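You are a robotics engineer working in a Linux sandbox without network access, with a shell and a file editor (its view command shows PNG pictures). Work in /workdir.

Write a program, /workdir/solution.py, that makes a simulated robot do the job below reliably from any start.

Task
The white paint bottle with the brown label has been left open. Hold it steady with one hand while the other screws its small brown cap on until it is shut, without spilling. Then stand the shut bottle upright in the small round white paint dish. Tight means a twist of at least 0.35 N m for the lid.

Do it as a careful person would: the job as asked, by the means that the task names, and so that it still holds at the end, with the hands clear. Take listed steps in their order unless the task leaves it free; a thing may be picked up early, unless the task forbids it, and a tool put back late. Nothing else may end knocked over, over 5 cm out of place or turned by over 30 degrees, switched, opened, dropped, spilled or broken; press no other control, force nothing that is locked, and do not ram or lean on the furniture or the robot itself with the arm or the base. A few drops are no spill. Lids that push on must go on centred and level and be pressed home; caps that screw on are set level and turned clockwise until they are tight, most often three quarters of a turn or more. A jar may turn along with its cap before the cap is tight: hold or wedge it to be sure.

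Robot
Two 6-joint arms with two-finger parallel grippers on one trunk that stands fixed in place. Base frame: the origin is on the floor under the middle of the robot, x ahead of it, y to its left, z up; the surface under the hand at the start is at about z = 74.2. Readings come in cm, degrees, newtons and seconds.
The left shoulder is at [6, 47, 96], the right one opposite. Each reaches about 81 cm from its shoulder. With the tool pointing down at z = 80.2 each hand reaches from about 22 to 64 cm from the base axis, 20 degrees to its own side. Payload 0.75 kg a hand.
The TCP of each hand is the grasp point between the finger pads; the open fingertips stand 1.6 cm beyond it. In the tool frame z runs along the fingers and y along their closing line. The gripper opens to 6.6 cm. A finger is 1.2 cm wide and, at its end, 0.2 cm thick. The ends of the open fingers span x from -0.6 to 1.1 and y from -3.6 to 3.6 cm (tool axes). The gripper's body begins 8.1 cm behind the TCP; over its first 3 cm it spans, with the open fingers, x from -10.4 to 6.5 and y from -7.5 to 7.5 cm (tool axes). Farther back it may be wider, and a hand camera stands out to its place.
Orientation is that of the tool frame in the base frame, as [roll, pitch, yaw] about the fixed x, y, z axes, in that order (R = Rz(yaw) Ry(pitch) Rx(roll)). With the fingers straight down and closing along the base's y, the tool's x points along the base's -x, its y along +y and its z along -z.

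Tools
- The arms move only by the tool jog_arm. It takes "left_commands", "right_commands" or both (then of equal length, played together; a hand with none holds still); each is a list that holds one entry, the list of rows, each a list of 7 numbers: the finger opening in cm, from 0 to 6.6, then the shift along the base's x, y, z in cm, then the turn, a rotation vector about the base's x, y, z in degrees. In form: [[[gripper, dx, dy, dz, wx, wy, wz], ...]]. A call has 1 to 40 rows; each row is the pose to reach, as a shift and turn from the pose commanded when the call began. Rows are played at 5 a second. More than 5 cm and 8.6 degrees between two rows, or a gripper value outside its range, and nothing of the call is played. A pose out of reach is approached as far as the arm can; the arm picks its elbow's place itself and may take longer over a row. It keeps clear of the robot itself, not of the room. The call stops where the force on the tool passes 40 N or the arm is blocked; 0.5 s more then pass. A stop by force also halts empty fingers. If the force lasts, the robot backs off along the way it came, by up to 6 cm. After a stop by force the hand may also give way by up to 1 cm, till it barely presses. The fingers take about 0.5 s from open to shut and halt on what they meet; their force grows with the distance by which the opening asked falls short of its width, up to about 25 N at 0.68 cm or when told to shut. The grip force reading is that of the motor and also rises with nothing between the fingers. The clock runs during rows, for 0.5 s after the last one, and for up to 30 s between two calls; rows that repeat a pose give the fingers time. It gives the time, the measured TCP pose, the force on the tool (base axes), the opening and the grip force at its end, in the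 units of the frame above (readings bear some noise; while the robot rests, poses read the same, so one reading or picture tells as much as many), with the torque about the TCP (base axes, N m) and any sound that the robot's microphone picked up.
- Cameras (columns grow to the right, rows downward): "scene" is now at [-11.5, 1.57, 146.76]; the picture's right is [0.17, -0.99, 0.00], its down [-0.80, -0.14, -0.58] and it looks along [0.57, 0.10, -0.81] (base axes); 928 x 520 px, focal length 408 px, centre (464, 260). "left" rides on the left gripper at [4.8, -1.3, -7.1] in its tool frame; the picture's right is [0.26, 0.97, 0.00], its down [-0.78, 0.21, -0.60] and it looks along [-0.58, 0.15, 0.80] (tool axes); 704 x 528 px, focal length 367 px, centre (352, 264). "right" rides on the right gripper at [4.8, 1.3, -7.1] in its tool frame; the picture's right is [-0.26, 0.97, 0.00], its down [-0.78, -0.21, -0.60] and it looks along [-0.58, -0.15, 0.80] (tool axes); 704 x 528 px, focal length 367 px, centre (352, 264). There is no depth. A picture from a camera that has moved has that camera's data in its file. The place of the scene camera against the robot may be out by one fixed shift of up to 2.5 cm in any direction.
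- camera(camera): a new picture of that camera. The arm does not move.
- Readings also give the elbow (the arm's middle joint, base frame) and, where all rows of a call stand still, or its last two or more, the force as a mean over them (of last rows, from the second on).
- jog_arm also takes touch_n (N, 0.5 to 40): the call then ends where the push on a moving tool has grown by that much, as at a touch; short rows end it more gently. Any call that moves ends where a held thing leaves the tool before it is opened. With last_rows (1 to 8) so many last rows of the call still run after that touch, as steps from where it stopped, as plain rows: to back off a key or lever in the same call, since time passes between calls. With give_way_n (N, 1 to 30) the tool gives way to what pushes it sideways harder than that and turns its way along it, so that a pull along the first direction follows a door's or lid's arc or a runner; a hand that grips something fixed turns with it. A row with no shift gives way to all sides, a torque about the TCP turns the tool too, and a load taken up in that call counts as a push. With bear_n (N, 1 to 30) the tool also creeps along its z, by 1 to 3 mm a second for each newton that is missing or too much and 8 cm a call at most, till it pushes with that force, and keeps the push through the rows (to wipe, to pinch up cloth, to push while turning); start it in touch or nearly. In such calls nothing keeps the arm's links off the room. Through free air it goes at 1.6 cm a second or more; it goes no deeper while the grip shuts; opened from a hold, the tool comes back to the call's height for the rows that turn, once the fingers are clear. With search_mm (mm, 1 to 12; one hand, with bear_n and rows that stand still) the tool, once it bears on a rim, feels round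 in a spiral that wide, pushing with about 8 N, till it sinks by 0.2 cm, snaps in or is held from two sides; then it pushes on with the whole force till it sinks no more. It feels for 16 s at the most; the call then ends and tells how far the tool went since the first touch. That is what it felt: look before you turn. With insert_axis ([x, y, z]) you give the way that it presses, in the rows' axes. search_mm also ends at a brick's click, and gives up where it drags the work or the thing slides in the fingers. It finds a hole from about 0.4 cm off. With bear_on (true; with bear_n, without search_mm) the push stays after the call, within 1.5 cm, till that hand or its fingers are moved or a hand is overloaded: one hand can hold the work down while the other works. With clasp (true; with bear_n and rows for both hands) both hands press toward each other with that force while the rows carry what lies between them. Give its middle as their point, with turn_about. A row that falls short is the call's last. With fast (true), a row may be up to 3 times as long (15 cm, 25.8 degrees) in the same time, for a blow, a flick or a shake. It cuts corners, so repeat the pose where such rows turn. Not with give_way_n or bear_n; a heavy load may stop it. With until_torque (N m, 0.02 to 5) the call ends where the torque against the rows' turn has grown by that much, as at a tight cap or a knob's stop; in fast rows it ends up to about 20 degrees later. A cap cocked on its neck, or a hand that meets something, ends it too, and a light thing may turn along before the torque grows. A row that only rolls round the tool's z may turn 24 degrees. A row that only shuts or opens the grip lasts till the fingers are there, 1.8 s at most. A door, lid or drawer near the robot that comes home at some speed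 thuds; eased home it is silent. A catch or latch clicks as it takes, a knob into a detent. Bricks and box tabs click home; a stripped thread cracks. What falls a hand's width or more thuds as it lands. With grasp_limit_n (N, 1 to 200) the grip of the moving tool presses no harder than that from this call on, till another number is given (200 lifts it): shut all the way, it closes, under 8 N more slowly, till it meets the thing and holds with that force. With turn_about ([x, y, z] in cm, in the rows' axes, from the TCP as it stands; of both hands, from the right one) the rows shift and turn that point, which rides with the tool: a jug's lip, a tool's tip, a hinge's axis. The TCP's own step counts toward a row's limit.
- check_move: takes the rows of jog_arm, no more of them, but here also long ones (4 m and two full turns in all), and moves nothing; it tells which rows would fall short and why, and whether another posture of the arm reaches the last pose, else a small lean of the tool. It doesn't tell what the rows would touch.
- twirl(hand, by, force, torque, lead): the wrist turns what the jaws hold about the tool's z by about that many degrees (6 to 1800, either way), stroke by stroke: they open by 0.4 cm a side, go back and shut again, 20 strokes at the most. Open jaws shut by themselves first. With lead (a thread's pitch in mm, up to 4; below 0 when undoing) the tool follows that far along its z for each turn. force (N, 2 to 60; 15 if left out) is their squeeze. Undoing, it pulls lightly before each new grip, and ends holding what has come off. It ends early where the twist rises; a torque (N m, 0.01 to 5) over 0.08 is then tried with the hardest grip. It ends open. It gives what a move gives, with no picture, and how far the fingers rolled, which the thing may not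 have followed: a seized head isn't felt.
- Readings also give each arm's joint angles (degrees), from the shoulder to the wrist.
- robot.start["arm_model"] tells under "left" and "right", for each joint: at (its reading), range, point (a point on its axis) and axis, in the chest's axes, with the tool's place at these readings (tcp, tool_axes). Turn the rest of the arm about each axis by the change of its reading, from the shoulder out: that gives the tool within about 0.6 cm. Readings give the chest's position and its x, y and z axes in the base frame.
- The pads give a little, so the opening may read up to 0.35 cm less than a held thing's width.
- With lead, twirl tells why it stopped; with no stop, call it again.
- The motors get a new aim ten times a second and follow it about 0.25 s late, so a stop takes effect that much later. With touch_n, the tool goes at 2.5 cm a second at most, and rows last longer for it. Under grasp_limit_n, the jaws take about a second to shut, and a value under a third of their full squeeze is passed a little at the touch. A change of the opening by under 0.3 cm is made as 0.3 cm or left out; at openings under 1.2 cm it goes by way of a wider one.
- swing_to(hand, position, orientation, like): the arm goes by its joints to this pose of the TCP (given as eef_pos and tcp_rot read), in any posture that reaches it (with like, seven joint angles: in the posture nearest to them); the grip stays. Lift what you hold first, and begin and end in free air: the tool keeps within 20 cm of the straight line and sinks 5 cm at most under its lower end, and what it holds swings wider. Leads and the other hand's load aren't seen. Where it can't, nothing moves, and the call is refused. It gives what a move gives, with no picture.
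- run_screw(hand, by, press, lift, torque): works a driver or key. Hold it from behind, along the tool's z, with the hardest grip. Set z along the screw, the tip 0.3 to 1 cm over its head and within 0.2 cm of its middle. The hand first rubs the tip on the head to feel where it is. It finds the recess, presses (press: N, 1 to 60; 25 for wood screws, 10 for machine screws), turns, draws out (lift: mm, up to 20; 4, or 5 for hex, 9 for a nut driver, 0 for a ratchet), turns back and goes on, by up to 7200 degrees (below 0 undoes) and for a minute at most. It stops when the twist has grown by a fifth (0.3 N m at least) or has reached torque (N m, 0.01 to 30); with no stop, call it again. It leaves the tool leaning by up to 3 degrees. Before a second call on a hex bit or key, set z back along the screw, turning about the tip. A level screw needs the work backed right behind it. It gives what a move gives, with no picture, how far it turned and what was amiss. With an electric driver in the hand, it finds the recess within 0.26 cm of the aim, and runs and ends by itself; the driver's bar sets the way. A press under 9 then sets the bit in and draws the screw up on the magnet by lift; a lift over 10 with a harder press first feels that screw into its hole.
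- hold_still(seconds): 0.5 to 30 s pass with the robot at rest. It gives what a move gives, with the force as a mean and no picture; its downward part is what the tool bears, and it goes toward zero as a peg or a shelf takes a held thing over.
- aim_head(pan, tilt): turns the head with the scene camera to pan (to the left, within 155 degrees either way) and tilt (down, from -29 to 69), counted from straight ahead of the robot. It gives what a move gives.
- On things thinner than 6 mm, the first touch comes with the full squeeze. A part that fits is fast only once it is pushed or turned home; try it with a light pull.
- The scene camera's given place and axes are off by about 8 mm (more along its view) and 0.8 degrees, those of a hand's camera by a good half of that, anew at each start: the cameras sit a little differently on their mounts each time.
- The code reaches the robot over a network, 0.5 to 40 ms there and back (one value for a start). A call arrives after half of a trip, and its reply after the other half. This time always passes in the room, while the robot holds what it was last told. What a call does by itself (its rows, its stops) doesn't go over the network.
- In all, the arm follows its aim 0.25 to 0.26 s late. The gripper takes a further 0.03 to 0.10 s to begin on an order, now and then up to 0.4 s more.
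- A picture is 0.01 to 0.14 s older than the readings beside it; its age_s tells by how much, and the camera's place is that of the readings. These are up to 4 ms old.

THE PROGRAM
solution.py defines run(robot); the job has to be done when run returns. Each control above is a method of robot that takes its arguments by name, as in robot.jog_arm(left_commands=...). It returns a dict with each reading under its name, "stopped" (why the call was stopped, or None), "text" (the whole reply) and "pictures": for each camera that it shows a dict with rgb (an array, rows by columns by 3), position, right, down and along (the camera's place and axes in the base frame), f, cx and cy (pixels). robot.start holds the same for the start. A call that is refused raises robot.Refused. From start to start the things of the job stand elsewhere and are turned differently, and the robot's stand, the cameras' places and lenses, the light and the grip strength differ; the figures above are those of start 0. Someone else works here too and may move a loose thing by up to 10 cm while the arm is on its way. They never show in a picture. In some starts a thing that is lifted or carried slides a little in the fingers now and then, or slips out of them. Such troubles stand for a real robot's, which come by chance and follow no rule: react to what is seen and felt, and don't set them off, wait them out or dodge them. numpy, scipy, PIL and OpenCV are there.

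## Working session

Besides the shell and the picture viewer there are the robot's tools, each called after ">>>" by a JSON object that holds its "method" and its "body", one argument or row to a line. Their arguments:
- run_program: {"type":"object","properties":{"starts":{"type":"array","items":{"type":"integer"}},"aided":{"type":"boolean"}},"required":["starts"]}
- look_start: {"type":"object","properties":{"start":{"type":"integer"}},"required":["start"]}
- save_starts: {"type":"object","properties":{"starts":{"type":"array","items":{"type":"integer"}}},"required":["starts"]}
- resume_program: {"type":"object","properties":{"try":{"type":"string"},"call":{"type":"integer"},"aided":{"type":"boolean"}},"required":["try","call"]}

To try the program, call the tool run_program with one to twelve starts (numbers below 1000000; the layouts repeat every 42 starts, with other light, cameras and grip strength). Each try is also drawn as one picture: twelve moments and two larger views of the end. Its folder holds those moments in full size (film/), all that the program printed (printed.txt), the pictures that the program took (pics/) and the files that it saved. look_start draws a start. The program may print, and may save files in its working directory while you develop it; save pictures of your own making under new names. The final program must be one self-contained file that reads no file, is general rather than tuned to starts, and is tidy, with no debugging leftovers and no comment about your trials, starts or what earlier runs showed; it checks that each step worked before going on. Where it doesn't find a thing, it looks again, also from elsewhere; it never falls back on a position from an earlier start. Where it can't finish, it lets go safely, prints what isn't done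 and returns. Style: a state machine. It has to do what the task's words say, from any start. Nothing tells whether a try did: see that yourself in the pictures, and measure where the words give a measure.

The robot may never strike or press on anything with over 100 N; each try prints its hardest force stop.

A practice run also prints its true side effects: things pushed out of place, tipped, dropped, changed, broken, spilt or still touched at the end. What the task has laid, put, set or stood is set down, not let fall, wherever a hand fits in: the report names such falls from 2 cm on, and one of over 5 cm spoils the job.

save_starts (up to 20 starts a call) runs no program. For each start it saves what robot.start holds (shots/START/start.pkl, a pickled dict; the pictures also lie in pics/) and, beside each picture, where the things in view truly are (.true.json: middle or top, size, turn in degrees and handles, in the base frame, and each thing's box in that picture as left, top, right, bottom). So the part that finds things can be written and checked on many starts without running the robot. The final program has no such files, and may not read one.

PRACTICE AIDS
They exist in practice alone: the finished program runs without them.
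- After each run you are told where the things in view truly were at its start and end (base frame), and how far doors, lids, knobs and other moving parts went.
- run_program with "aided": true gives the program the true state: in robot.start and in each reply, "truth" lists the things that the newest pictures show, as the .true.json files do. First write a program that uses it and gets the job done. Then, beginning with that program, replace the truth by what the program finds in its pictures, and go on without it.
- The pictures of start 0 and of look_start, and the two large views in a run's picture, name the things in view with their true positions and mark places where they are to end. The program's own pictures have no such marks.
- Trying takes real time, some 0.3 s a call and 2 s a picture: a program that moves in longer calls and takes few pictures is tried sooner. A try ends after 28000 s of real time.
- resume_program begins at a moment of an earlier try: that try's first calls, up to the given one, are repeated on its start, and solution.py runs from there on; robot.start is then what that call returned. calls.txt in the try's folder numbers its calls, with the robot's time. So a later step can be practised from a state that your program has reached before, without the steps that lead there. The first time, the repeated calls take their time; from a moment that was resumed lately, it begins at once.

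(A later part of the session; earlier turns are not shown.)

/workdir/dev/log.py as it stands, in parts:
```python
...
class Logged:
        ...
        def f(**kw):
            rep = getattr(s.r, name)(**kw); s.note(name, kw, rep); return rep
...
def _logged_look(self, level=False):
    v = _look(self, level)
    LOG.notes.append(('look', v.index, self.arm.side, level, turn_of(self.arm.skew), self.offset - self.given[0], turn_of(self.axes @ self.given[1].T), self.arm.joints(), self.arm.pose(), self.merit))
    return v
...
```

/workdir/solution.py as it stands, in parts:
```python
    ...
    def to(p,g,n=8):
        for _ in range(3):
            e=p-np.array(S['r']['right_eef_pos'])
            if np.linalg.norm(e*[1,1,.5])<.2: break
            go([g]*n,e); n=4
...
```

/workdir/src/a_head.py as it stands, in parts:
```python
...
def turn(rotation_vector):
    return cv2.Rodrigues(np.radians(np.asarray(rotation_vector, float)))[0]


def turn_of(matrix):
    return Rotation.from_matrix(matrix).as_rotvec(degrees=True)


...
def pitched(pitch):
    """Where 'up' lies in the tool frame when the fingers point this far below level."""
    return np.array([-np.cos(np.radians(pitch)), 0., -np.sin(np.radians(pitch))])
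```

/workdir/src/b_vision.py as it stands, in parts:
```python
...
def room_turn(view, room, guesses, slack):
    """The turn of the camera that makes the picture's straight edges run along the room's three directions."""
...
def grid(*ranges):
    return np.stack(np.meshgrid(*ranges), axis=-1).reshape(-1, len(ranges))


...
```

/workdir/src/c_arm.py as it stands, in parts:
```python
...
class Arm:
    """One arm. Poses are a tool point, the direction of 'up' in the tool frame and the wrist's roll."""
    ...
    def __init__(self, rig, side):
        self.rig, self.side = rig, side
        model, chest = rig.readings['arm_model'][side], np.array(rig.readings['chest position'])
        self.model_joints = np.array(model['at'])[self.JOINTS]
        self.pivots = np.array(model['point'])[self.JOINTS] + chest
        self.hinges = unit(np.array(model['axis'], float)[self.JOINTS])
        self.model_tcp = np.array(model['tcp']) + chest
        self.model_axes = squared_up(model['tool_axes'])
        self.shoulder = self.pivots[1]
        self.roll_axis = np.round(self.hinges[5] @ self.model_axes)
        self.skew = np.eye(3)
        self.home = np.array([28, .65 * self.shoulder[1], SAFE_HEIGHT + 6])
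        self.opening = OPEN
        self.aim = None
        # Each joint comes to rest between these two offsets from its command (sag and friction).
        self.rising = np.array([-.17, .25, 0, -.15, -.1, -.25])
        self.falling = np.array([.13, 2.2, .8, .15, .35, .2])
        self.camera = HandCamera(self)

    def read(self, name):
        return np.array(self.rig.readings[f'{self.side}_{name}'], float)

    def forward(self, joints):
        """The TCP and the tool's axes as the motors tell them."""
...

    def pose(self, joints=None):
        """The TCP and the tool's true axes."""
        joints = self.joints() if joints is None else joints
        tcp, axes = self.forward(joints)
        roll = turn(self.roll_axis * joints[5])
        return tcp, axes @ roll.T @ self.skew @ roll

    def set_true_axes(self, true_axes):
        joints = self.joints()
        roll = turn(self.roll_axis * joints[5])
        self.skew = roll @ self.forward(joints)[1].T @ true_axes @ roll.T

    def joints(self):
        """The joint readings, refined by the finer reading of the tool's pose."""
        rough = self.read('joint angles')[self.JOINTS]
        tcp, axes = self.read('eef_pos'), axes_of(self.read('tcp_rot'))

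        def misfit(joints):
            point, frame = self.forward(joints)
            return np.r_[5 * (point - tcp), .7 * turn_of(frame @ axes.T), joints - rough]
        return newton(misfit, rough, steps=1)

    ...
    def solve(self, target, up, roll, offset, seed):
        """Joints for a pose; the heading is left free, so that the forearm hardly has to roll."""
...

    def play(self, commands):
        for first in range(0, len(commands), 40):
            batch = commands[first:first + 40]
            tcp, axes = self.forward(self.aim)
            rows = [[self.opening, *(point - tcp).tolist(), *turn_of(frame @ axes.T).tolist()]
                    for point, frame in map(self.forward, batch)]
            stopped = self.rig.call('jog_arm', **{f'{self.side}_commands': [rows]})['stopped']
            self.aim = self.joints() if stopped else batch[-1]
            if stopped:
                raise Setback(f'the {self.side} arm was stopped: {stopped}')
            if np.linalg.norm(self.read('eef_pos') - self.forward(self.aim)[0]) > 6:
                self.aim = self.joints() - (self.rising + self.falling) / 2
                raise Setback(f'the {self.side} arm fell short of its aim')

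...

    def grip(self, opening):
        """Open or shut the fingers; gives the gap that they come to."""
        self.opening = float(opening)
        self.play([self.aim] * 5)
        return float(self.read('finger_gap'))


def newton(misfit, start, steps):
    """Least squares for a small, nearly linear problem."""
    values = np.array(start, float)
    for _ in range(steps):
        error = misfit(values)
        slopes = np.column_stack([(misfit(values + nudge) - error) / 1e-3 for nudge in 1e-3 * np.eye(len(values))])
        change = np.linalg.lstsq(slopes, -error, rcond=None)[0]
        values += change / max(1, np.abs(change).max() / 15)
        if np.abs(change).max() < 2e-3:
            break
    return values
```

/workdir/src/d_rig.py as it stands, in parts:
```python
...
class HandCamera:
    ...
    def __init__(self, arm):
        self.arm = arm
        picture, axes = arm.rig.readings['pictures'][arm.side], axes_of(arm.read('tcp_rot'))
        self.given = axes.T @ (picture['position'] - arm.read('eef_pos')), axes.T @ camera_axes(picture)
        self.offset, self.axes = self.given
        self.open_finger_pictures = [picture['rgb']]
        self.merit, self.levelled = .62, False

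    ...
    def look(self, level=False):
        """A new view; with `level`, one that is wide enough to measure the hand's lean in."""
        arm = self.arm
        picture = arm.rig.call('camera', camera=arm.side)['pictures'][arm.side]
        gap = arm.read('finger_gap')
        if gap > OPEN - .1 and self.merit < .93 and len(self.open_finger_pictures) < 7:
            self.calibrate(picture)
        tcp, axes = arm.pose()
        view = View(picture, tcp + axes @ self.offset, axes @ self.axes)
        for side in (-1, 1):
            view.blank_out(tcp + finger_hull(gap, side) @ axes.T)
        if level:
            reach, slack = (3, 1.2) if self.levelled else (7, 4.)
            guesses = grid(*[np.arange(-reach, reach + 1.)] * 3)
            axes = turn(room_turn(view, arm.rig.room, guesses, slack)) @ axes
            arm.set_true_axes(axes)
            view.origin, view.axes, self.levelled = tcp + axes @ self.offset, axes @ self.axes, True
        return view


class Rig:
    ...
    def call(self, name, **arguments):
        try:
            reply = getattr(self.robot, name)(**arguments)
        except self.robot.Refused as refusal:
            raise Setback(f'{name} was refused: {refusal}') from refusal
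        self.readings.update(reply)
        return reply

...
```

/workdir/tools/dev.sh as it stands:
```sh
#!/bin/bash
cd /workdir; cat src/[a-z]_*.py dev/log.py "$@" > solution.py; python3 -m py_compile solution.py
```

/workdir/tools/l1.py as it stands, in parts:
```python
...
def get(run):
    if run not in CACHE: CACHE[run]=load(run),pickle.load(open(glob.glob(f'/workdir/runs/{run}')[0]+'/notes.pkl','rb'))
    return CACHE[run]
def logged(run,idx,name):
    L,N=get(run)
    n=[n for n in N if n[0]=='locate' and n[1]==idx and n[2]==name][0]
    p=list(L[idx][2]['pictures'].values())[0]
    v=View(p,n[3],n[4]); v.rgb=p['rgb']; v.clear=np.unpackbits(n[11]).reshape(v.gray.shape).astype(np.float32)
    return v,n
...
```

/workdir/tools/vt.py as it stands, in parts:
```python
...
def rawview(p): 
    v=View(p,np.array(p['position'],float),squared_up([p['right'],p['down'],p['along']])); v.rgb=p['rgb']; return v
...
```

```bash
cd /workdir && python3 - <<'EOF'
def sub(f,a,b):
    s=open(f).read(); assert s.count(a)==1,(f,a,s.count(a)); open(f,'w').write(s.replace(a,b))
def between(f,a,b,new):
    s=open(f).read(); i=s.index(a); j=s.index(b,i); open(f,'w').write(s[:i]+new+s[j:])
C,D,E='src/c_arm.py','src/d_rig.py','src/e_job.py'
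sub(C,"        self.skew = np.eye(3)\n","        self.sightings, self.joint_errors, self.skew = [], np.zeros(6), np.eye(3)\n")
between(C,"    def pose(self","    def joints(self",'''    def pose(self, joints=None):
        """The TCP and the tool's axes as they truly lie."""
        tcp, axes = self.forward((self.joints() if joints is None else joints) + self.joint_errors)
        return tcp, axes @ self.skew

    def learn_axes(self, true_axes):
        """Explain the measured axes by errors of the joint readings that hardly move the TCP of a hanging hand."""
        self.sightings.append((self.joints(), true_axes))

        def misfit(errors):
            leans = [turn_of(self.forward(joints + errors)[1] @ axes.T) for joints, axes in self.sightings]
            drift = self.forward(self.model_joints + errors)[0] - self.model_tcp
            return np.r_[np.ravel(leans) / len(leans), 2 * drift, .02 * errors]
        self.joint_errors = newton(misfit, self.joint_errors, steps=3)
        self.skew = self.forward(self.joints() + self.joint_errors)[1].T @ true_axes

''')
between(C,"    def play(self","            self.aim = self.joints() if stopped",'''    def play(self, commands, openings=()):
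        openings = [*openings] + [self.opening] * (len(commands) - len(openings))
        for first in range(0, len(commands), 40):
            batch = commands[first:first + 40]
            tcp, axes = self.forward(self.aim)
            rows = [[opening, *(point - tcp).tolist(), *turn_of(frame @ axes.T).tolist()]
                    for opening, (point, frame) in zip(openings[first:], map(self.forward, batch))]
            stopped = self.rig.call('jog_arm', **{f'{self.side}_commands': [rows]})['stopped']
''')
between(C,"    def grip(self","def newton",'''    def gap(self):
        return min(float(self.read('finger_gap')), OPEN)

    def grip(self, opening):
        """Open or shut the fingers gently; gives the gap that they come to."""
        self.opening, end = float(opening), max(opening, 2.)
        way = np.linspace(self.gap(), end, int(abs(end - self.gap()) / .4) + 1)[1:]
        self.play([self.aim] * (len(way) + 3), way.tolist())
        return self.gap()


''')
sub(D,"self.merit, self.levelled = .62, False","self.merit = .62")
between(D,"        if level:","        return view",'''        if level:
            reach, slack = (3, 1.2) if arm.sightings else (9, 4.)
            guesses = grid(*[np.arange(-reach, reach + 1.)] * 3)
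            arm.learn_axes(turn(room_turn(view, arm.rig.room, guesses, slack)) @ axes)
            tcp, axes = arm.pose()
            view.origin, view.axes = tcp + axes @ self.offset, axes @ self.axes
''')
sub(D,"gap = arm.read('finger_gap')","gap = arm.gap()")
sub('dev/log.py',"level, turn_of(self.arm.skew),","level, np.r_[self.arm.joint_errors, turn_of(self.arm.skew)],")
EOF
cd tools && cat > j3.py <<'EOF'
# sequential joint error model on logged levelling pictures (old logs)
from l1 import *
class R: pass
tot=[]
for run in [r.split('/')[-1] for a in sys.argv[2:] for r in sorted(glob.glob(f'/workdir/runs/{a}*'))]:
    L,N=get(run)
    p=[e['pictures']['scene'] for n,k,e in L if n=='camera' and 'scene' in e['pictures']][0]
    room=turn([0,0,-turn_of(turn(room_turn(rawview(p),np.eye(3),grid([0],[0],np.arange(-45.,45)),np.array([1,1,100]))))[2]])
    for side in ('left','right'):
        r=R(); r.readings=dict(L[0][2]); arm=Arm(r,side)
        if sys.argv[1]=='q0':
            q0=arm.solve(np.array([38,.2*arm.shoulder[1],85]),pitched(80),0,np.zeros(3),arm.joints()); f=arm.forward
            t0=f(q0)[0]
            def learn(true_axes,self=arm,q0=q0,t0=t0):
                self.sightings.append((self.joints(), true_axes))
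                def misfit(errors):
                    leans = [turn_of(self.forward(joints + errors)[1] @ axes.T) for joints, axes in self.sightings]
                    return np.r_[np.ravel(leans) / len(leans), 2 * (self.forward(q0 + errors)[0] - t0), .02 * errors]
                self.joint_errors = newton(misfit, self.joint_errors, steps=3)
                self.skew = self.forward(self.joints() + self.joint_errors)[1].T @ true_axes
            arm.learn_axes=learn
        cs,es,e0=[],[],[]
        for n in [n for n in N if n[0]=='look' and n[2]==side and n[3]][:14]:
            m=[m for m in N if m[0]=='locate' and m[1]==n[1]]
            if not m: continue
            m=m[0]; v,_=logged(run,n[1],m[2]); arm.joints=lambda q=n[7]:q
            T,A=n[8]; off,ax=A.T@(v.origin-T),A.T@v.axes
            tcp,axes=arm.pose(); v.axes=axes@ax
            reach,slack=(3,1.2) if arm.sightings else (9,4.)
            c=room_turn(v,room,grid(*[np.arange(-reach,reach+1.)]*3),slack); arm.learn_axes(turn(c)@axes); cs.append(np.linalg.norm(c))
            tcp,axes=arm.pose()
            if m[9] is not None and m[10] is not None:
                es.append(tcp+axes@A.T@(m[9][0]-T)-m[10]); e0.append(m[9][0]-m[10])
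        if es:
            rms=lambda e:np.sqrt((np.array(e)[:,:2]**2).sum(1).mean()); tot.append((rms(e0),rms(es)))
            print(run[2:],side[0],arm.joint_errors.round(1),'c',np.round(cs,1)[:9],'rms %.2f -> %.2f'%tot[-1])
print(np.mean(tot,0))
EOF
python3 j3.py start 021 | cut -c1-150; python3 j3.py q0 021 | tail -1
```

```text
1_start11 l [ 0.9  0.2 -0.3 -2.   0.4 -2.3] c [4.6 0.2 0.5 0.1 0.3 0.1 0.2 0.1 0.2] rms 0.73 -> 0.53
1_start11 r [ 0.1 -0.3  0.5 -0.1 -0.6  2.1] c [1.8 2.6 0.2 0.2] rms 0.32 -> 0.24
1_start12 l [-0.1  0.  -0.   0.1  0.   2.3] c [2.5 0.3 0.3 0.1 0.1 0.3 0.3 0.3 0.2] rms 0.33 -> 0.31
1_start12 r [-1.4  0.9 -1.2  3.   1.6  0.5] c [4.7 1.6 0.3 0.3] rms 0.46 -> 0.25
1_start13 l [ 1.8  1.5 -1.7 -3.4  2.5  1.6] c [3.9 0.4 0.3 2.2 0.6 0.8 0.2 0.4 0. ] rms 1.72 -> 1.31
1_start13 r [ 1.5  0.9 -1.3 -3.3  1.6 -1.5] c [6.  1.7 0.1 0.2 0.1] rms 0.36 -> 0.58
1_start4 l [-1.5  0.1 -0.   3.6  0.1  0.5] c [4.5 0.4 1.7 0.4 0.5 0.2 0.1 0.2 0.2] rms 1.17 -> 0.39
1_start4 r [ 1.9 -2.1  3.1 -4.1 -4.  -0.1] c [6.3 0.2 0.1 0.3 2.1 0.3 0.1] rms 1.07 -> 0.88
1_start5 l [-0.8 -0.9  1.5  1.8 -1.8 -1.4] c [1.6 0.1 1.3 0.3 0.2 1.  1.1 0.4 0.5] rms 0.64 -> 0.68
1_start5 r [-1.1 -0.1  0.1  2.4 -0.1 -3.1] c [0.9 5.6 0.3 0.3] rms 0.21 -> 0.27
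1_start6 l [ 0.1  1.2 -1.6 -0.2  2.   1.2] c [1.8 0.2 1.  0.3 0.3 0.1 0.1 0.1 0.2] rms 0.58 -> 0.59
1_start6 r [ 0.3 -0.2  0.4 -0.6 -0.4 -2.6] c [3.7 3.1 0.3 0.2] rms 0.27 -> 0.33
1_start8 l [ 2.8  0.1  0.1 -6.3  0.1  0.6] c [6.7 0.3 0.5 0.2 0.2 0.4 0.2 0.4 0.3] rms 2.74 -> 1.47
1_start8 r [ 0.3 -0.6  0.9 -0.8 -1.1  0.2] c [2.1 3.4 4.9] rms 0.44 -> 0.42
1_start9 l [ 1.1  0.3 -0.4 -2.4  0.5  1. ] c [2.5 0.1 1.5 0.6 0.6 0.  0.2 0.2 0.5] rms 0.91 -> 0.51
1_start9 r [-0.2 -1.   1.3  0.5 -1.8 -1.9] c [2.1 1.6 0.2 0.2] rms 0.42 -> 0.51
[0.77 0.58]
[0.77 0.52]
```

```bash
cd /workdir && cat src/a_head.py && cat src/e_job.py
```

```text
"""Screw the cap on the paint bottle and stand the bottle in the paint dish.

The left hand brings the bottle to a spot that both arms reach, sets the cap on its neck and
holds it; the right hand screws the cap tight and lifts the bottle into the dish. All things
are found in pictures, and every grasp is steered by the camera of the hand that makes it.
Lengths are in cm and angles in degrees, in the base frame unless a name says otherwise.
"""
from collections import namedtuple

import cv2
import numpy as np
from scipy.ndimage import map_coordinates
from scipy.optimize import least_squares
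from scipy.spatial.transform import Rotation

UP = np.array([0., 0., 1.])
TABLE = 74.2

BOTTLE_RADIUS, BOTTLE_HEIGHT = 3.17, 16.8
CAP_RADIUS, CAP_HEIGHT = 1.7, 1.6
DISH_RADIUS, DISH_HEIGHT, DISH_FLOOR = 4.96, 2.3, .4

OPEN = 6.6
WRIST_TO_TCP = 20.
FINGER_END, FINGER_CORNER = np.array([0, 0, 1.15]), np.array([.96, 0, 1.15])    # in the tool frame
SAFE_HEIGHT = TABLE + 26
PLATFORM_FRONT = 18.


class Setback(Exception):
    """A step did not work; it may be tried again."""


# ---------------------------------------------------------------- geometry

def unit(vector):
    return vector / np.maximum(np.linalg.norm(vector, axis=-1, keepdims=True), 1e-9)


def turn(rotation_vector):
    return cv2.Rodrigues(np.radians(np.asarray(rotation_vector, float)))[0]


def turn_of(matrix):
    return Rotation.from_matrix(matrix).as_rotvec(degrees=True)


def axes_of(roll_pitch_yaw):
    roll, pitch, yaw = roll_pitch_yaw
    return turn([0, 0, yaw]) @ turn([0, pitch, 0]) @ turn([roll, 0, 0])


def squared_up(columns):
    """The rotation matrix nearest to three rounded axes."""
    left, _, right = np.linalg.svd(np.column_stack(columns))
    return left @ right


def at_height(point, z):
    return np.array([point[0], point[1], z], float)


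def level_distance(a, b):
    return np.linalg.norm(np.asarray(a)[..., :2] - np.asarray(b)[..., :2], axis=-1)


def angle_between(a, b):
    return np.degrees(np.arccos(np.clip(unit(a) @ unit(b), -1, 1)))


def pitched(pitch):
    """Where 'up' lies in the tool frame when the fingers point this far below level."""
    return np.array([-np.cos(np.radians(pitch)), 0., -np.sin(np.radians(pitch))])


# ---------------------------------------------------------------- the job

HOLD_PITCH, HOLD_HEIGHT = 6, 9.8      # the left hand's grip round the bottle
CAP_PITCH = 58                        # the left hand's grip on the cap
SEATED = 15.8                         # height of the cap's lower edge when it sits on the neck, loose
TIGHT = .35                           # N m; the wrist's reading adds its own friction to this
LOW_LIFT = 1.                         # how far the carried bottle clears what it passes over
MAX_SETBACKS = 4


class Job:
    """The state machine: each state does one step, checks it and names the next."""

    def __init__(self, robot):
        self.rig = Rig(robot)
        self.left, self.right = self.rig.left, self.rig.right
        self.bottle = self.neck = self.cap = self.dish = self.table = None
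        self.held = None              # the cap's place and axes in the left tool frame
        self.cap_is_on = self.cap_is_tight = self.stands_in_dish = False
        self.put_back = {}            # for each full hand, the pose at which it took its load

    def run(self):
        state, setbacks = self.survey, 0
        while state is not None:
            try:
                state = state()
            except Setback as setback:
                print(f'{state.__name__}: {setback}')
                setbacks += 1
                self.let_go()
                state = self.survey if setbacks < MAX_SETBACKS else None
        if not self.cap_is_tight:
            print('Not done: the cap is not screwed tight.')
        if not self.stands_in_dish:
            print('Not done: the bottle does not stand in the dish.')

    # States

    def survey(self):
        """Get the arms out of the way, find the three things and map the free table."""
        for arm in (self.right, self.left):
            arm.swing(arm.home, 75)
        self.rig.call('aim_head', pan=0, tilt=52)
        view = self.rig.scene_view()
        self.dish = self.find(DISH, view)
        exact = self.look_at(self.left, DISH, self.dish).place
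        self.left.park()
        view = self.rig.scene_view()
        seen = locate(view, DISH, self.dish, 3, 0)
        if seen is not None and level_distance(view.slide_to(seen.place, TABLE), exact) < 7:
            shift = (exact - view.slide_to(seen.place, TABLE)) * [1, 1, 0]
            self.rig.scene_shift, view.origin = self.rig.scene_shift + shift, view.origin + shift
        self.dish, self.bottle = at_height(exact, TABLE), self.find(BOTTLE, view)
        self.cap_is_on = locate(view, CAP, self.bottle + SEATED * UP, 2, 0) is not None
        things = [(DISH, self.dish), (BOTTLE, self.bottle)]
        if not self.cap_is_on:
            view.blank_out(hull_of(BOTTLE, self.bottle))
            self.cap = self.find(CAP, view)
            things.append((CAP, self.cap))
        self.table = FreeTable(view, self.rig.room, things)
        return self.stand_in_dish if self.cap_is_tight else self.bring_bottle

    def bring_bottle(self):
        """Move the bottle to a spot where both hands can work on it."""
        spot = self.work_spot()
        if level_distance(spot, self.bottle) > 1:
            if self.left.reaches(self.bottle + HOLD_HEIGHT * UP, HOLD_PITCH, 57):
                arm, planned = self.left, self.bottle
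                self.take_bottle()
            else:
                arm, planned = self.right, self.bottle
                self.take_from_above(NECK, self.bottle, BOTTLE_HEIGHT, spot)
            if level_distance(planned, self.bottle) > 3:
                spot = self.work_spot()
            self.carry(arm, spot, self.lift_for(spot))
            self.set_down(arm, 0)
            self.bottle = spot
            if arm is self.right:
                arm.park()
        return self.hold_bottle if self.cap_is_on else self.fetch_cap

    def fetch_cap(self):
        left = self.left
        self.cap = self.look_at(left, CAP, self.cap).place
        above_neck = self.bottle + (BOTTLE_HEIGHT + 5) * UP
        pitch = left.steepest_pitch([self.cap + 1.6 * UP, above_neck], CAP_PITCH, 44)
        for distance, spread in ((9, 12), (2.5, 3)):
            if self.blocks_cap(self.bottle, 0):
                raise Setback('the bottle stands too near the cap')
            left.move(left.stand_off(self.cap + .6 * UP, distance + 1.5, pitch), pitched(pitch), within=.4)
            self.cap = self.see(left, CAP, self.cap, spread, level=distance > 5).place
        left.move(self.cap + .45 * UP, pitched(pitch), offset=FINGER_CORNER, step=.6, within=.12)
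        self.take(left, 2 * CAP_RADIUS)
        return self.set_cap

    def set_cap(self):
        """Line the cap up with the neck in two views at right angles, and lower it on."""
        left, right = self.left, self.right
        tcp, axes = left.pose()
        self.held = Fit(axes.T @ (self.cap - tcp), axes.T, 0, 0)
        left.move(at_height(self.cap, TABLE + BOTTLE_HEIGHT + 4), offset=self.held.place, step=1.5)
        self.follow_cap(left.camera.look())
        right.travel(right.stand_off(self.bottle + (BOTTLE_HEIGHT + 3) * UP, 15, 0), 55)
        self.bottle = self.see(right, BOTTLE, self.bottle, 12, level=True).place
        left.move(left.stand_off(at_height(self.bottle, TABLE + BOTTLE_HEIGHT + 2.5), 1.5, 0), offset=self.held.place, step=1.5, within=.3)
        self.neck = self.see(left, NECK, at_height(self.bottle, TABLE), 3, level=True).place
        for _ in range(8):
            self.line_up()
            if self.lower_cap(.45) > .25 and self.lower_cap(1.05) > .55:
                break
            left.nudge(at_height(left.point(self.held.place), self.neck[2] + BOTTLE_HEIGHT + .7), self.held.place, [1])
        else:
            raise Setback('the cap does not go on the neck')
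        self.release(left)
        self.cap_is_on = self.sits_on_neck(right.camera.look())
        if not self.cap_is_on:
            raise Setback('the cap did not stay on the neck')
        right.park()
        return self.hold_bottle

    def line_up(self):
        """Bring the cap level and centred just over the mouth."""
        left = self.left
        for _ in range(8):
            error = self.cap_against_neck()
            tcp, axes = left.pose()
            cap = tcp + axes @ self.held.place
            gap = max(error[2] / 2.5, .4)
            drift = gap * (cap[2] - left.shoulder[2]) / level_distance(cap, left.shoulder) * unit((cap - left.shoulder) * [1, 1, 0])
            shift = gap * UP - error - drift
            if np.linalg.norm(shift * [1, 1, .25]) < .06 and angle_between(axes @ self.held.axes[:, 2], UP) < 2:
                return
            left.move(cap + shift, self.held.axes[:, 2], offset=self.held.place, step=.5, within=.045)

    def lower_cap(self, depth):
        """Lower the cap by the shoulder alone, which keeps it best in line; gives how far it has gone over the neck."""
        left, mouth = self.left, self.neck[2] + BOTTLE_HEIGHT
        for attempt in range(2):
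            cap = left.point(self.held.place)
            if attempt == 0 or mouth - cap[2] < .6 * depth:
                left.nudge(at_height(cap, mouth - depth), self.held.place, [1], learn=False)
        return -self.cap_against_neck()[2]

    def hold_bottle(self):
        self.take_bottle()
        if not self.right.reaches(self.bottle + (BOTTLE_HEIGHT + 3) * UP, 90, 59.8):
            raise Setback('the bottle is out of the right hand\'s reach')
        return self.screw_cap

    def screw_cap(self):
        """Turn the cap clockwise, stroke by stroke, until the wrist feels it tight."""
        right = self.right
        self.take_from_above(MOUNTED_CAP, self.bottle + SEATED * UP, CAP_HEIGHT)
        del self.put_back[right]
        for _ in range(6):
            self.cap_is_tight = self.stroke()
            right.grip(4.4)
            right.roll_by(-right.joints()[5])
            if self.cap_is_tight:
                right.grip(OPEN)
                right.move(right.point() + 4 * UP)
                self.release(self.left)
                return self.stand_in_dish
            self.shut_on(right, 2 * CAP_RADIUS)
        raise Setback('the cap does not come tight')

    def stroke(self):
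        """One stroke of the wrist, in small steps once the cap resists; gives whether it has come tight."""
        twists, turned = [0.], 0
        while turned < (140 if twists[-1] < .2 else 190):
            step = 20 if twists[-1] < .2 else 6
            self.right.roll_by(step)
            turned += step
            twists.append(abs(self.right.read('torque')[2]))
            NOTE('twist', turned, twists[-1], self.left.read('torque'))
            if twists[-1] > TIGHT + .27 or min(twists[-5:]) > TIGHT + .12:
                return True
        return False

    def stand_in_dish(self):
        """The right hand carries the bottle by its cap while the left hand's camera watches."""
        left, right = self.left, self.right
        self.dish = self.look_at(left, DISH, self.dish, 34).place
        self.take_from_above(MOUNTED_CAP, self.bottle + SEATED * UP, CAP_HEIGHT, self.dish)
        start, up = self.put_back[right]
        self.dish = self.see(left, DISH, self.dish, 12).place
        way = level_distance(self.bottle, self.dish) - BOTTLE_RADIUS - DISH_RADIUS - 2
        if way > 2:
            self.carry(right, self.bottle + way * unit((self.dish - self.bottle) * [1, 1, 0]), LOW_LIFT)
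        self.carry(right, self.dish, DISH_HEIGHT + LOW_LIFT)
        for _ in range(5):
            error = self.bottle_against_dish(left.camera.look(), self.bottle + right.point() - start)
            if np.linalg.norm(error) < .3:
                break
            right.move(at_height(right.point() - error, start[2] + DISH_HEIGHT + LOW_LIFT), up, step=.7, within=.15)
        else:
            raise Setback('the bottle does not come to hang over the dish')
        self.set_down(right, DISH_FLOOR)
        right.park()
        return self.check

    def check(self):
        view = self.left.camera.look()
        self.bottle = at_height(self.dish, TABLE + DISH_FLOOR)
        self.stands_in_dish = self.sits_on_neck(view) and np.linalg.norm(self.bottle_against_dish(view, self.bottle)) < 1.3
        if not self.stands_in_dish:
            raise Setback('the bottle does not stand upright in the dish')
        self.left.park()
        return None

    # Looking

    def see(self, arm, model, near, spread, level=False):
        fit = locate(arm.camera.look(level), model, near, spread)
        if fit is None:
            raise Setback(f'the {arm.side} camera does not see the {model.name} where it was')
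        return fit

    def look_at(self, arm, model, near, distance=30):
        """Find a thing with a hand's camera from above all things, wherever it may have been moved meanwhile."""
        arm.travel(arm.stand_off(arm.stand_off(at_height(near, TABLE), model.radius + 3, 0), distance, 60), 60)
        return self.see(arm, model, near, 15, level=True)

    def find(self, model, scene):
        """The place of a thing on the table, from the head camera or else from the hands' cameras."""
        fit = locate(scene, model, np.array([48, 0, TABLE]), 36, 0)
        if fit is not None:
            return scene.slide_to(fit.place, TABLE)
        for arm, x, y in ((self.left, 55, 10), (self.left, 42, -5), (self.left, 32, -17), (self.right, 50, 0)):
            try:
                return at_height(self.look_at(arm, model, np.array([x, y, TABLE]), 36).place, TABLE)
            except Setback:
                continue
            finally:
                arm.park()
        raise Setback(f'the {model.name} is not found')

    def follow_cap(self, view):
        """Find the cap in the left fingers, where it may have slid or turned."""
        tcp, axes = self.left.pose()
        place, frame = tcp + axes @ self.held.place, turn(turn_of(axes @ self.held.axes) * [1, 1, 0])
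        cap = fit_outline(view, cap_outline, place, frame, .3, (5, 5, .01), (8, 4, 3, 2))
        if cap.share < .5:
            cap = locate(view, CAP, place, 1, tilt=10)
        if cap is None or self.left.read('finger_gap') < 2:
            raise Setback('the cap is no longer in the fingers')
        self.held = Fit(axes.T @ (cap.place - tcp), axes.T @ cap.axes, cap.share, cap.count)
        return cap

    def cap_against_neck(self):
        """The offset of the held cap from the bottle's mouth."""
        front, side = self.left.camera.look(), self.right.camera.look()
        cap = self.follow_cap(front)
        front.blank_out(hull_of(CAP, cap.place))
        if cap.place[2] > self.neck[2] + BOTTLE_HEIGHT + .1:
            neck = locate(front, NECK, self.neck, 1.5)
            if neck is None:
                raise Setback('the bottle\'s neck is not seen under the cap')
            self.neck = neck.place
        bottle = locate(side, BOTTLE, self.bottle, 2)
        offset, count = cap.place - self.neck, 0
        if bottle is not None:
            sideways = unit(np.cross(UP, bottle.place - side.origin))
            slack = .02 + .3 * np.abs(sideways + UP)
            beside = fit_outline(side, cap_outline, bottle.place + offset, cap.axes, slack, .01, (4, 3, 2))
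            count = beside.count
            if beside.count >= 20:
                across = np.array([unit(np.cross(UP, self.neck - front.origin)), sideways, UP])
                offset = np.linalg.solve(across, [across[0] @ offset, sideways @ (beside.place - bottle.place), offset[2]])
        NOTE('offset', cap.place - self.neck, offset, 'tilt', turn_of(cap.axes)[:2], cap.count, count)
        return offset - BOTTLE_HEIGHT * UP

    def bottle_against_dish(self, view, near):
        """The level offset from the dish of the bottle, whose height is known better than its distance."""
        bottle = locate(view, BOTTLE, near, 3)
        if bottle is None:
            raise Setback('the bottle is not seen at the dish')
        view.blank_out(hull_of(BOTTLE, bottle.place))
        dish = locate(view, DISH, self.dish, 12)
        if dish is None:
            raise Setback('the dish is not seen')
        self.dish = dish.place
        return (view.slide_to(bottle.place, near[2], np.mean(BAND)) - view.slide_to(dish.place, TABLE, DISH_RIM)) * [1, 1, 0]

    def sits_on_neck(self, view):
        """Whether the cap is seen low on the neck, straight above the label."""
        bottle = locate(view, BOTTLE, self.bottle, 2.5)
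        cap = bottle and locate(view, CAP, bottle.place + SEATED * UP, 1)
        return cap is not None and cap.place[2] - bottle.place[2] < SEATED + .5

    # Planning

    def blocks_cap(self, places, margin):
        """Whether a bottle at these places is in the way of the left hand as it takes the cap."""
        ahead = unit((self.cap - self.left.shoulder) * [1, 1, 0])
        return (np.abs((places - self.cap) @ np.cross(UP, ahead)) < 11 + margin) & ((places - self.cap) @ ahead < 8.3 + margin)

    def lift_for(self, spots):
        """How high the bottle has to be carried on the straight way to each spot."""
        way = np.linspace(self.bottle, spots, 20)
        lift = np.full(way.shape[1:-1], LOW_LIFT)
        for model, place in [(DISH, self.dish)] + ([] if self.cap_is_on else [(CAP, self.cap)]):
            margin = min(BOTTLE_RADIUS + model.radius + 1.5, level_distance(self.bottle, place) - .1)
            lift = np.maximum(lift, (level_distance(way, place).min(axis=0) < margin) * (model.height + LOW_LIFT))
        return lift

    def work_spot(self):
        """The nearest free spot where the left hand can cap and hold the bottle and the right one stands over it."""
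        spots = grid(np.arange(PLATFORM_FRONT, 70, .5), np.arange(-35, 25, .5), [TABLE])
        spots = np.vstack([at_height(self.bottle, TABLE), spots[level_distance(spots, self.bottle) > 2.5]])
        from_left, from_right = (level_distance(spots, arm.shoulder) for arm in (self.left, self.right))
        ahead = unit((spots - self.left.shoulder) * [1, 1, 0])
        from_platform = spots[:, 0] - 11 * ahead[:, 0] - 7.5 * np.abs(ahead[:, 1]) - PLATFORM_FRONT
        margins = np.array([55.5 - from_right, from_right - 36, 71.5 - from_left, from_left - 50, from_platform - .5,
                            level_distance(spots, self.dish) - BOTTLE_RADIUS - DISH_RADIUS - 1,
                            self.table.room_at(spots) - BOTTLE_RADIUS])
        margins[-2:, 0] = np.maximum(margins[-2:, 0], 1.5)
        allowed = (margins > 0).all(axis=0)
        if not self.cap_is_on:
            allowed &= ~self.blocks_cap(spots, 1.5)
        if not allowed.any():
            raise Setback('there is no free spot that both hands reach')
        cost = (np.clip(2.5 - margins, 0, None) ** 2).sum(axis=0) + 2 * self.lift_for(spots) + .05 * level_distance(spots, self.bottle)
        cost[0] -= 6
        return spots[np.where(allowed, cost, np.inf).argmin()]

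    # Handling

    def shut_on(self, arm, width):
        if abs(arm.grip(0) - width + .25) > .45:
            raise Setback(f'the {arm.side} fingers missed their hold')

    def take(self, arm, width):
        tcp, axes = arm.pose()
        self.put_back[arm] = tcp, axes.T @ UP
        self.shut_on(arm, width)

    def take_bottle(self):
        """The left hand closes round the bottle's body."""
        left = self.left
        self.bottle = self.look_at(left, BOTTLE, self.bottle).place
        for back, height, pitch, spread in ((12, 14.5, 33, 12), (4.5, HOLD_HEIGHT + 1.5, HOLD_PITCH, 2.5)):
            left.move(left.stand_off(self.bottle + height * UP, back, 0), pitched(pitch), within=.3)
            self.bottle = self.see(left, BOTTLE, self.bottle, spread, level=True).place
        left.move(self.bottle + HOLD_HEIGHT * UP, pitched(HOLD_PITCH), offset=(0, 0, -.7), step=.7)
        self.take(left, 2 * BOTTLE_RADIUS - .3)
        self.bottle = at_height(self.bottle, TABLE)

    def take_from_above(self, model, place, top, goal=None):
        """The right hand closes on the cap or the neck; with a goal, leaning as far as it must to reach that too."""
        right = self.right
        height = place[2] + top
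        pitch = 90 if goal is None else right.steepest_pitch([at_height(goal, height + 4), at_height(place, height + 4)], 90, 55)
        if level_distance(right.point(), place) > 3:
            hover_pitch = right.steepest_pitch([at_height(place, SAFE_HEIGHT)], pitch, 50)
            right.travel(right.stand_off(at_height(place, SAFE_HEIGHT), 2, 0), hover_pitch)
            place = self.see(right, model, place, 3, level=True).place
        for clearance in (1., -1.15):
            right.move(place + (top + clearance) * UP, pitched(pitch), offset=FINGER_END, step=.7, within=.15 if clearance > 0 else .05)
            place = self.see(right, model, place, 2, level=clearance > 0).place
        if level_distance(right.point(FINGER_END), place) > .08:
            right.move(place + (top + clearance) * UP, pitched(pitch), offset=FINGER_END, step=.7, within=.05)
        self.take(right, 2 * (NECK_RADIUS if model is NECK else CAP_RADIUS))
        self.bottle = at_height(place, TABLE)

    def carry(self, arm, goal, lift):
        """Raise the bottle this far off the table and move it over the goal."""
        start, up = self.put_back[arm]
        arm.move(at_height(arm.point(), start[2] + lift), up, step=.5, within=.15)
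        arm.move(at_height(start + goal - self.bottle, start[2] + lift), up, step=1., within=.25)

    def set_down(self, arm, rise):
        """Lower the load till it stands, `rise` higher than where it was taken, and let it go."""
        start, up = self.put_back[arm]
        arm.move(at_height(arm.point(), start[2] + rise - .35), up, step=.4, learn=False)
        self.release(arm)

    def release(self, arm):
        arm.grip(OPEN)
        self.put_back.pop(arm, None)
        tcp, axes = arm.pose()
        arm.move(tcp - 5 * axes[:, 2] + 1.5 * UP, step=1.)

    def let_go(self):
        """Put whatever is held back where it was taken, and draw both hands away."""
        for arm in (self.right, self.left):
            try:
                if arm in self.put_back and arm.read('finger_gap') > 1:
                    start, up = self.put_back[arm]
                    if level_distance(arm.point(), start) > 1.5:
                        over = BOTTLE_HEIGHT + 4 if start[2] < TABLE + 4 else DISH_HEIGHT + 1
                        arm.move(at_height(arm.point(), start[2] + over), up, step=.7)
                        arm.move(start + over * UP, up, step=1., within=.3)
                    self.set_down(arm, 0)
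                elif arm.aim is not None and (arm.opening < OPEN or arm.point()[2] < SAFE_HEIGHT - 3):
                    self.release(arm)
                if arm.aim is not None:
                    arm.park()
            except Setback as setback:
                print(f'letting go: {setback}')
        self.put_back.clear()


def run(robot):
    Job(robot).run()
```

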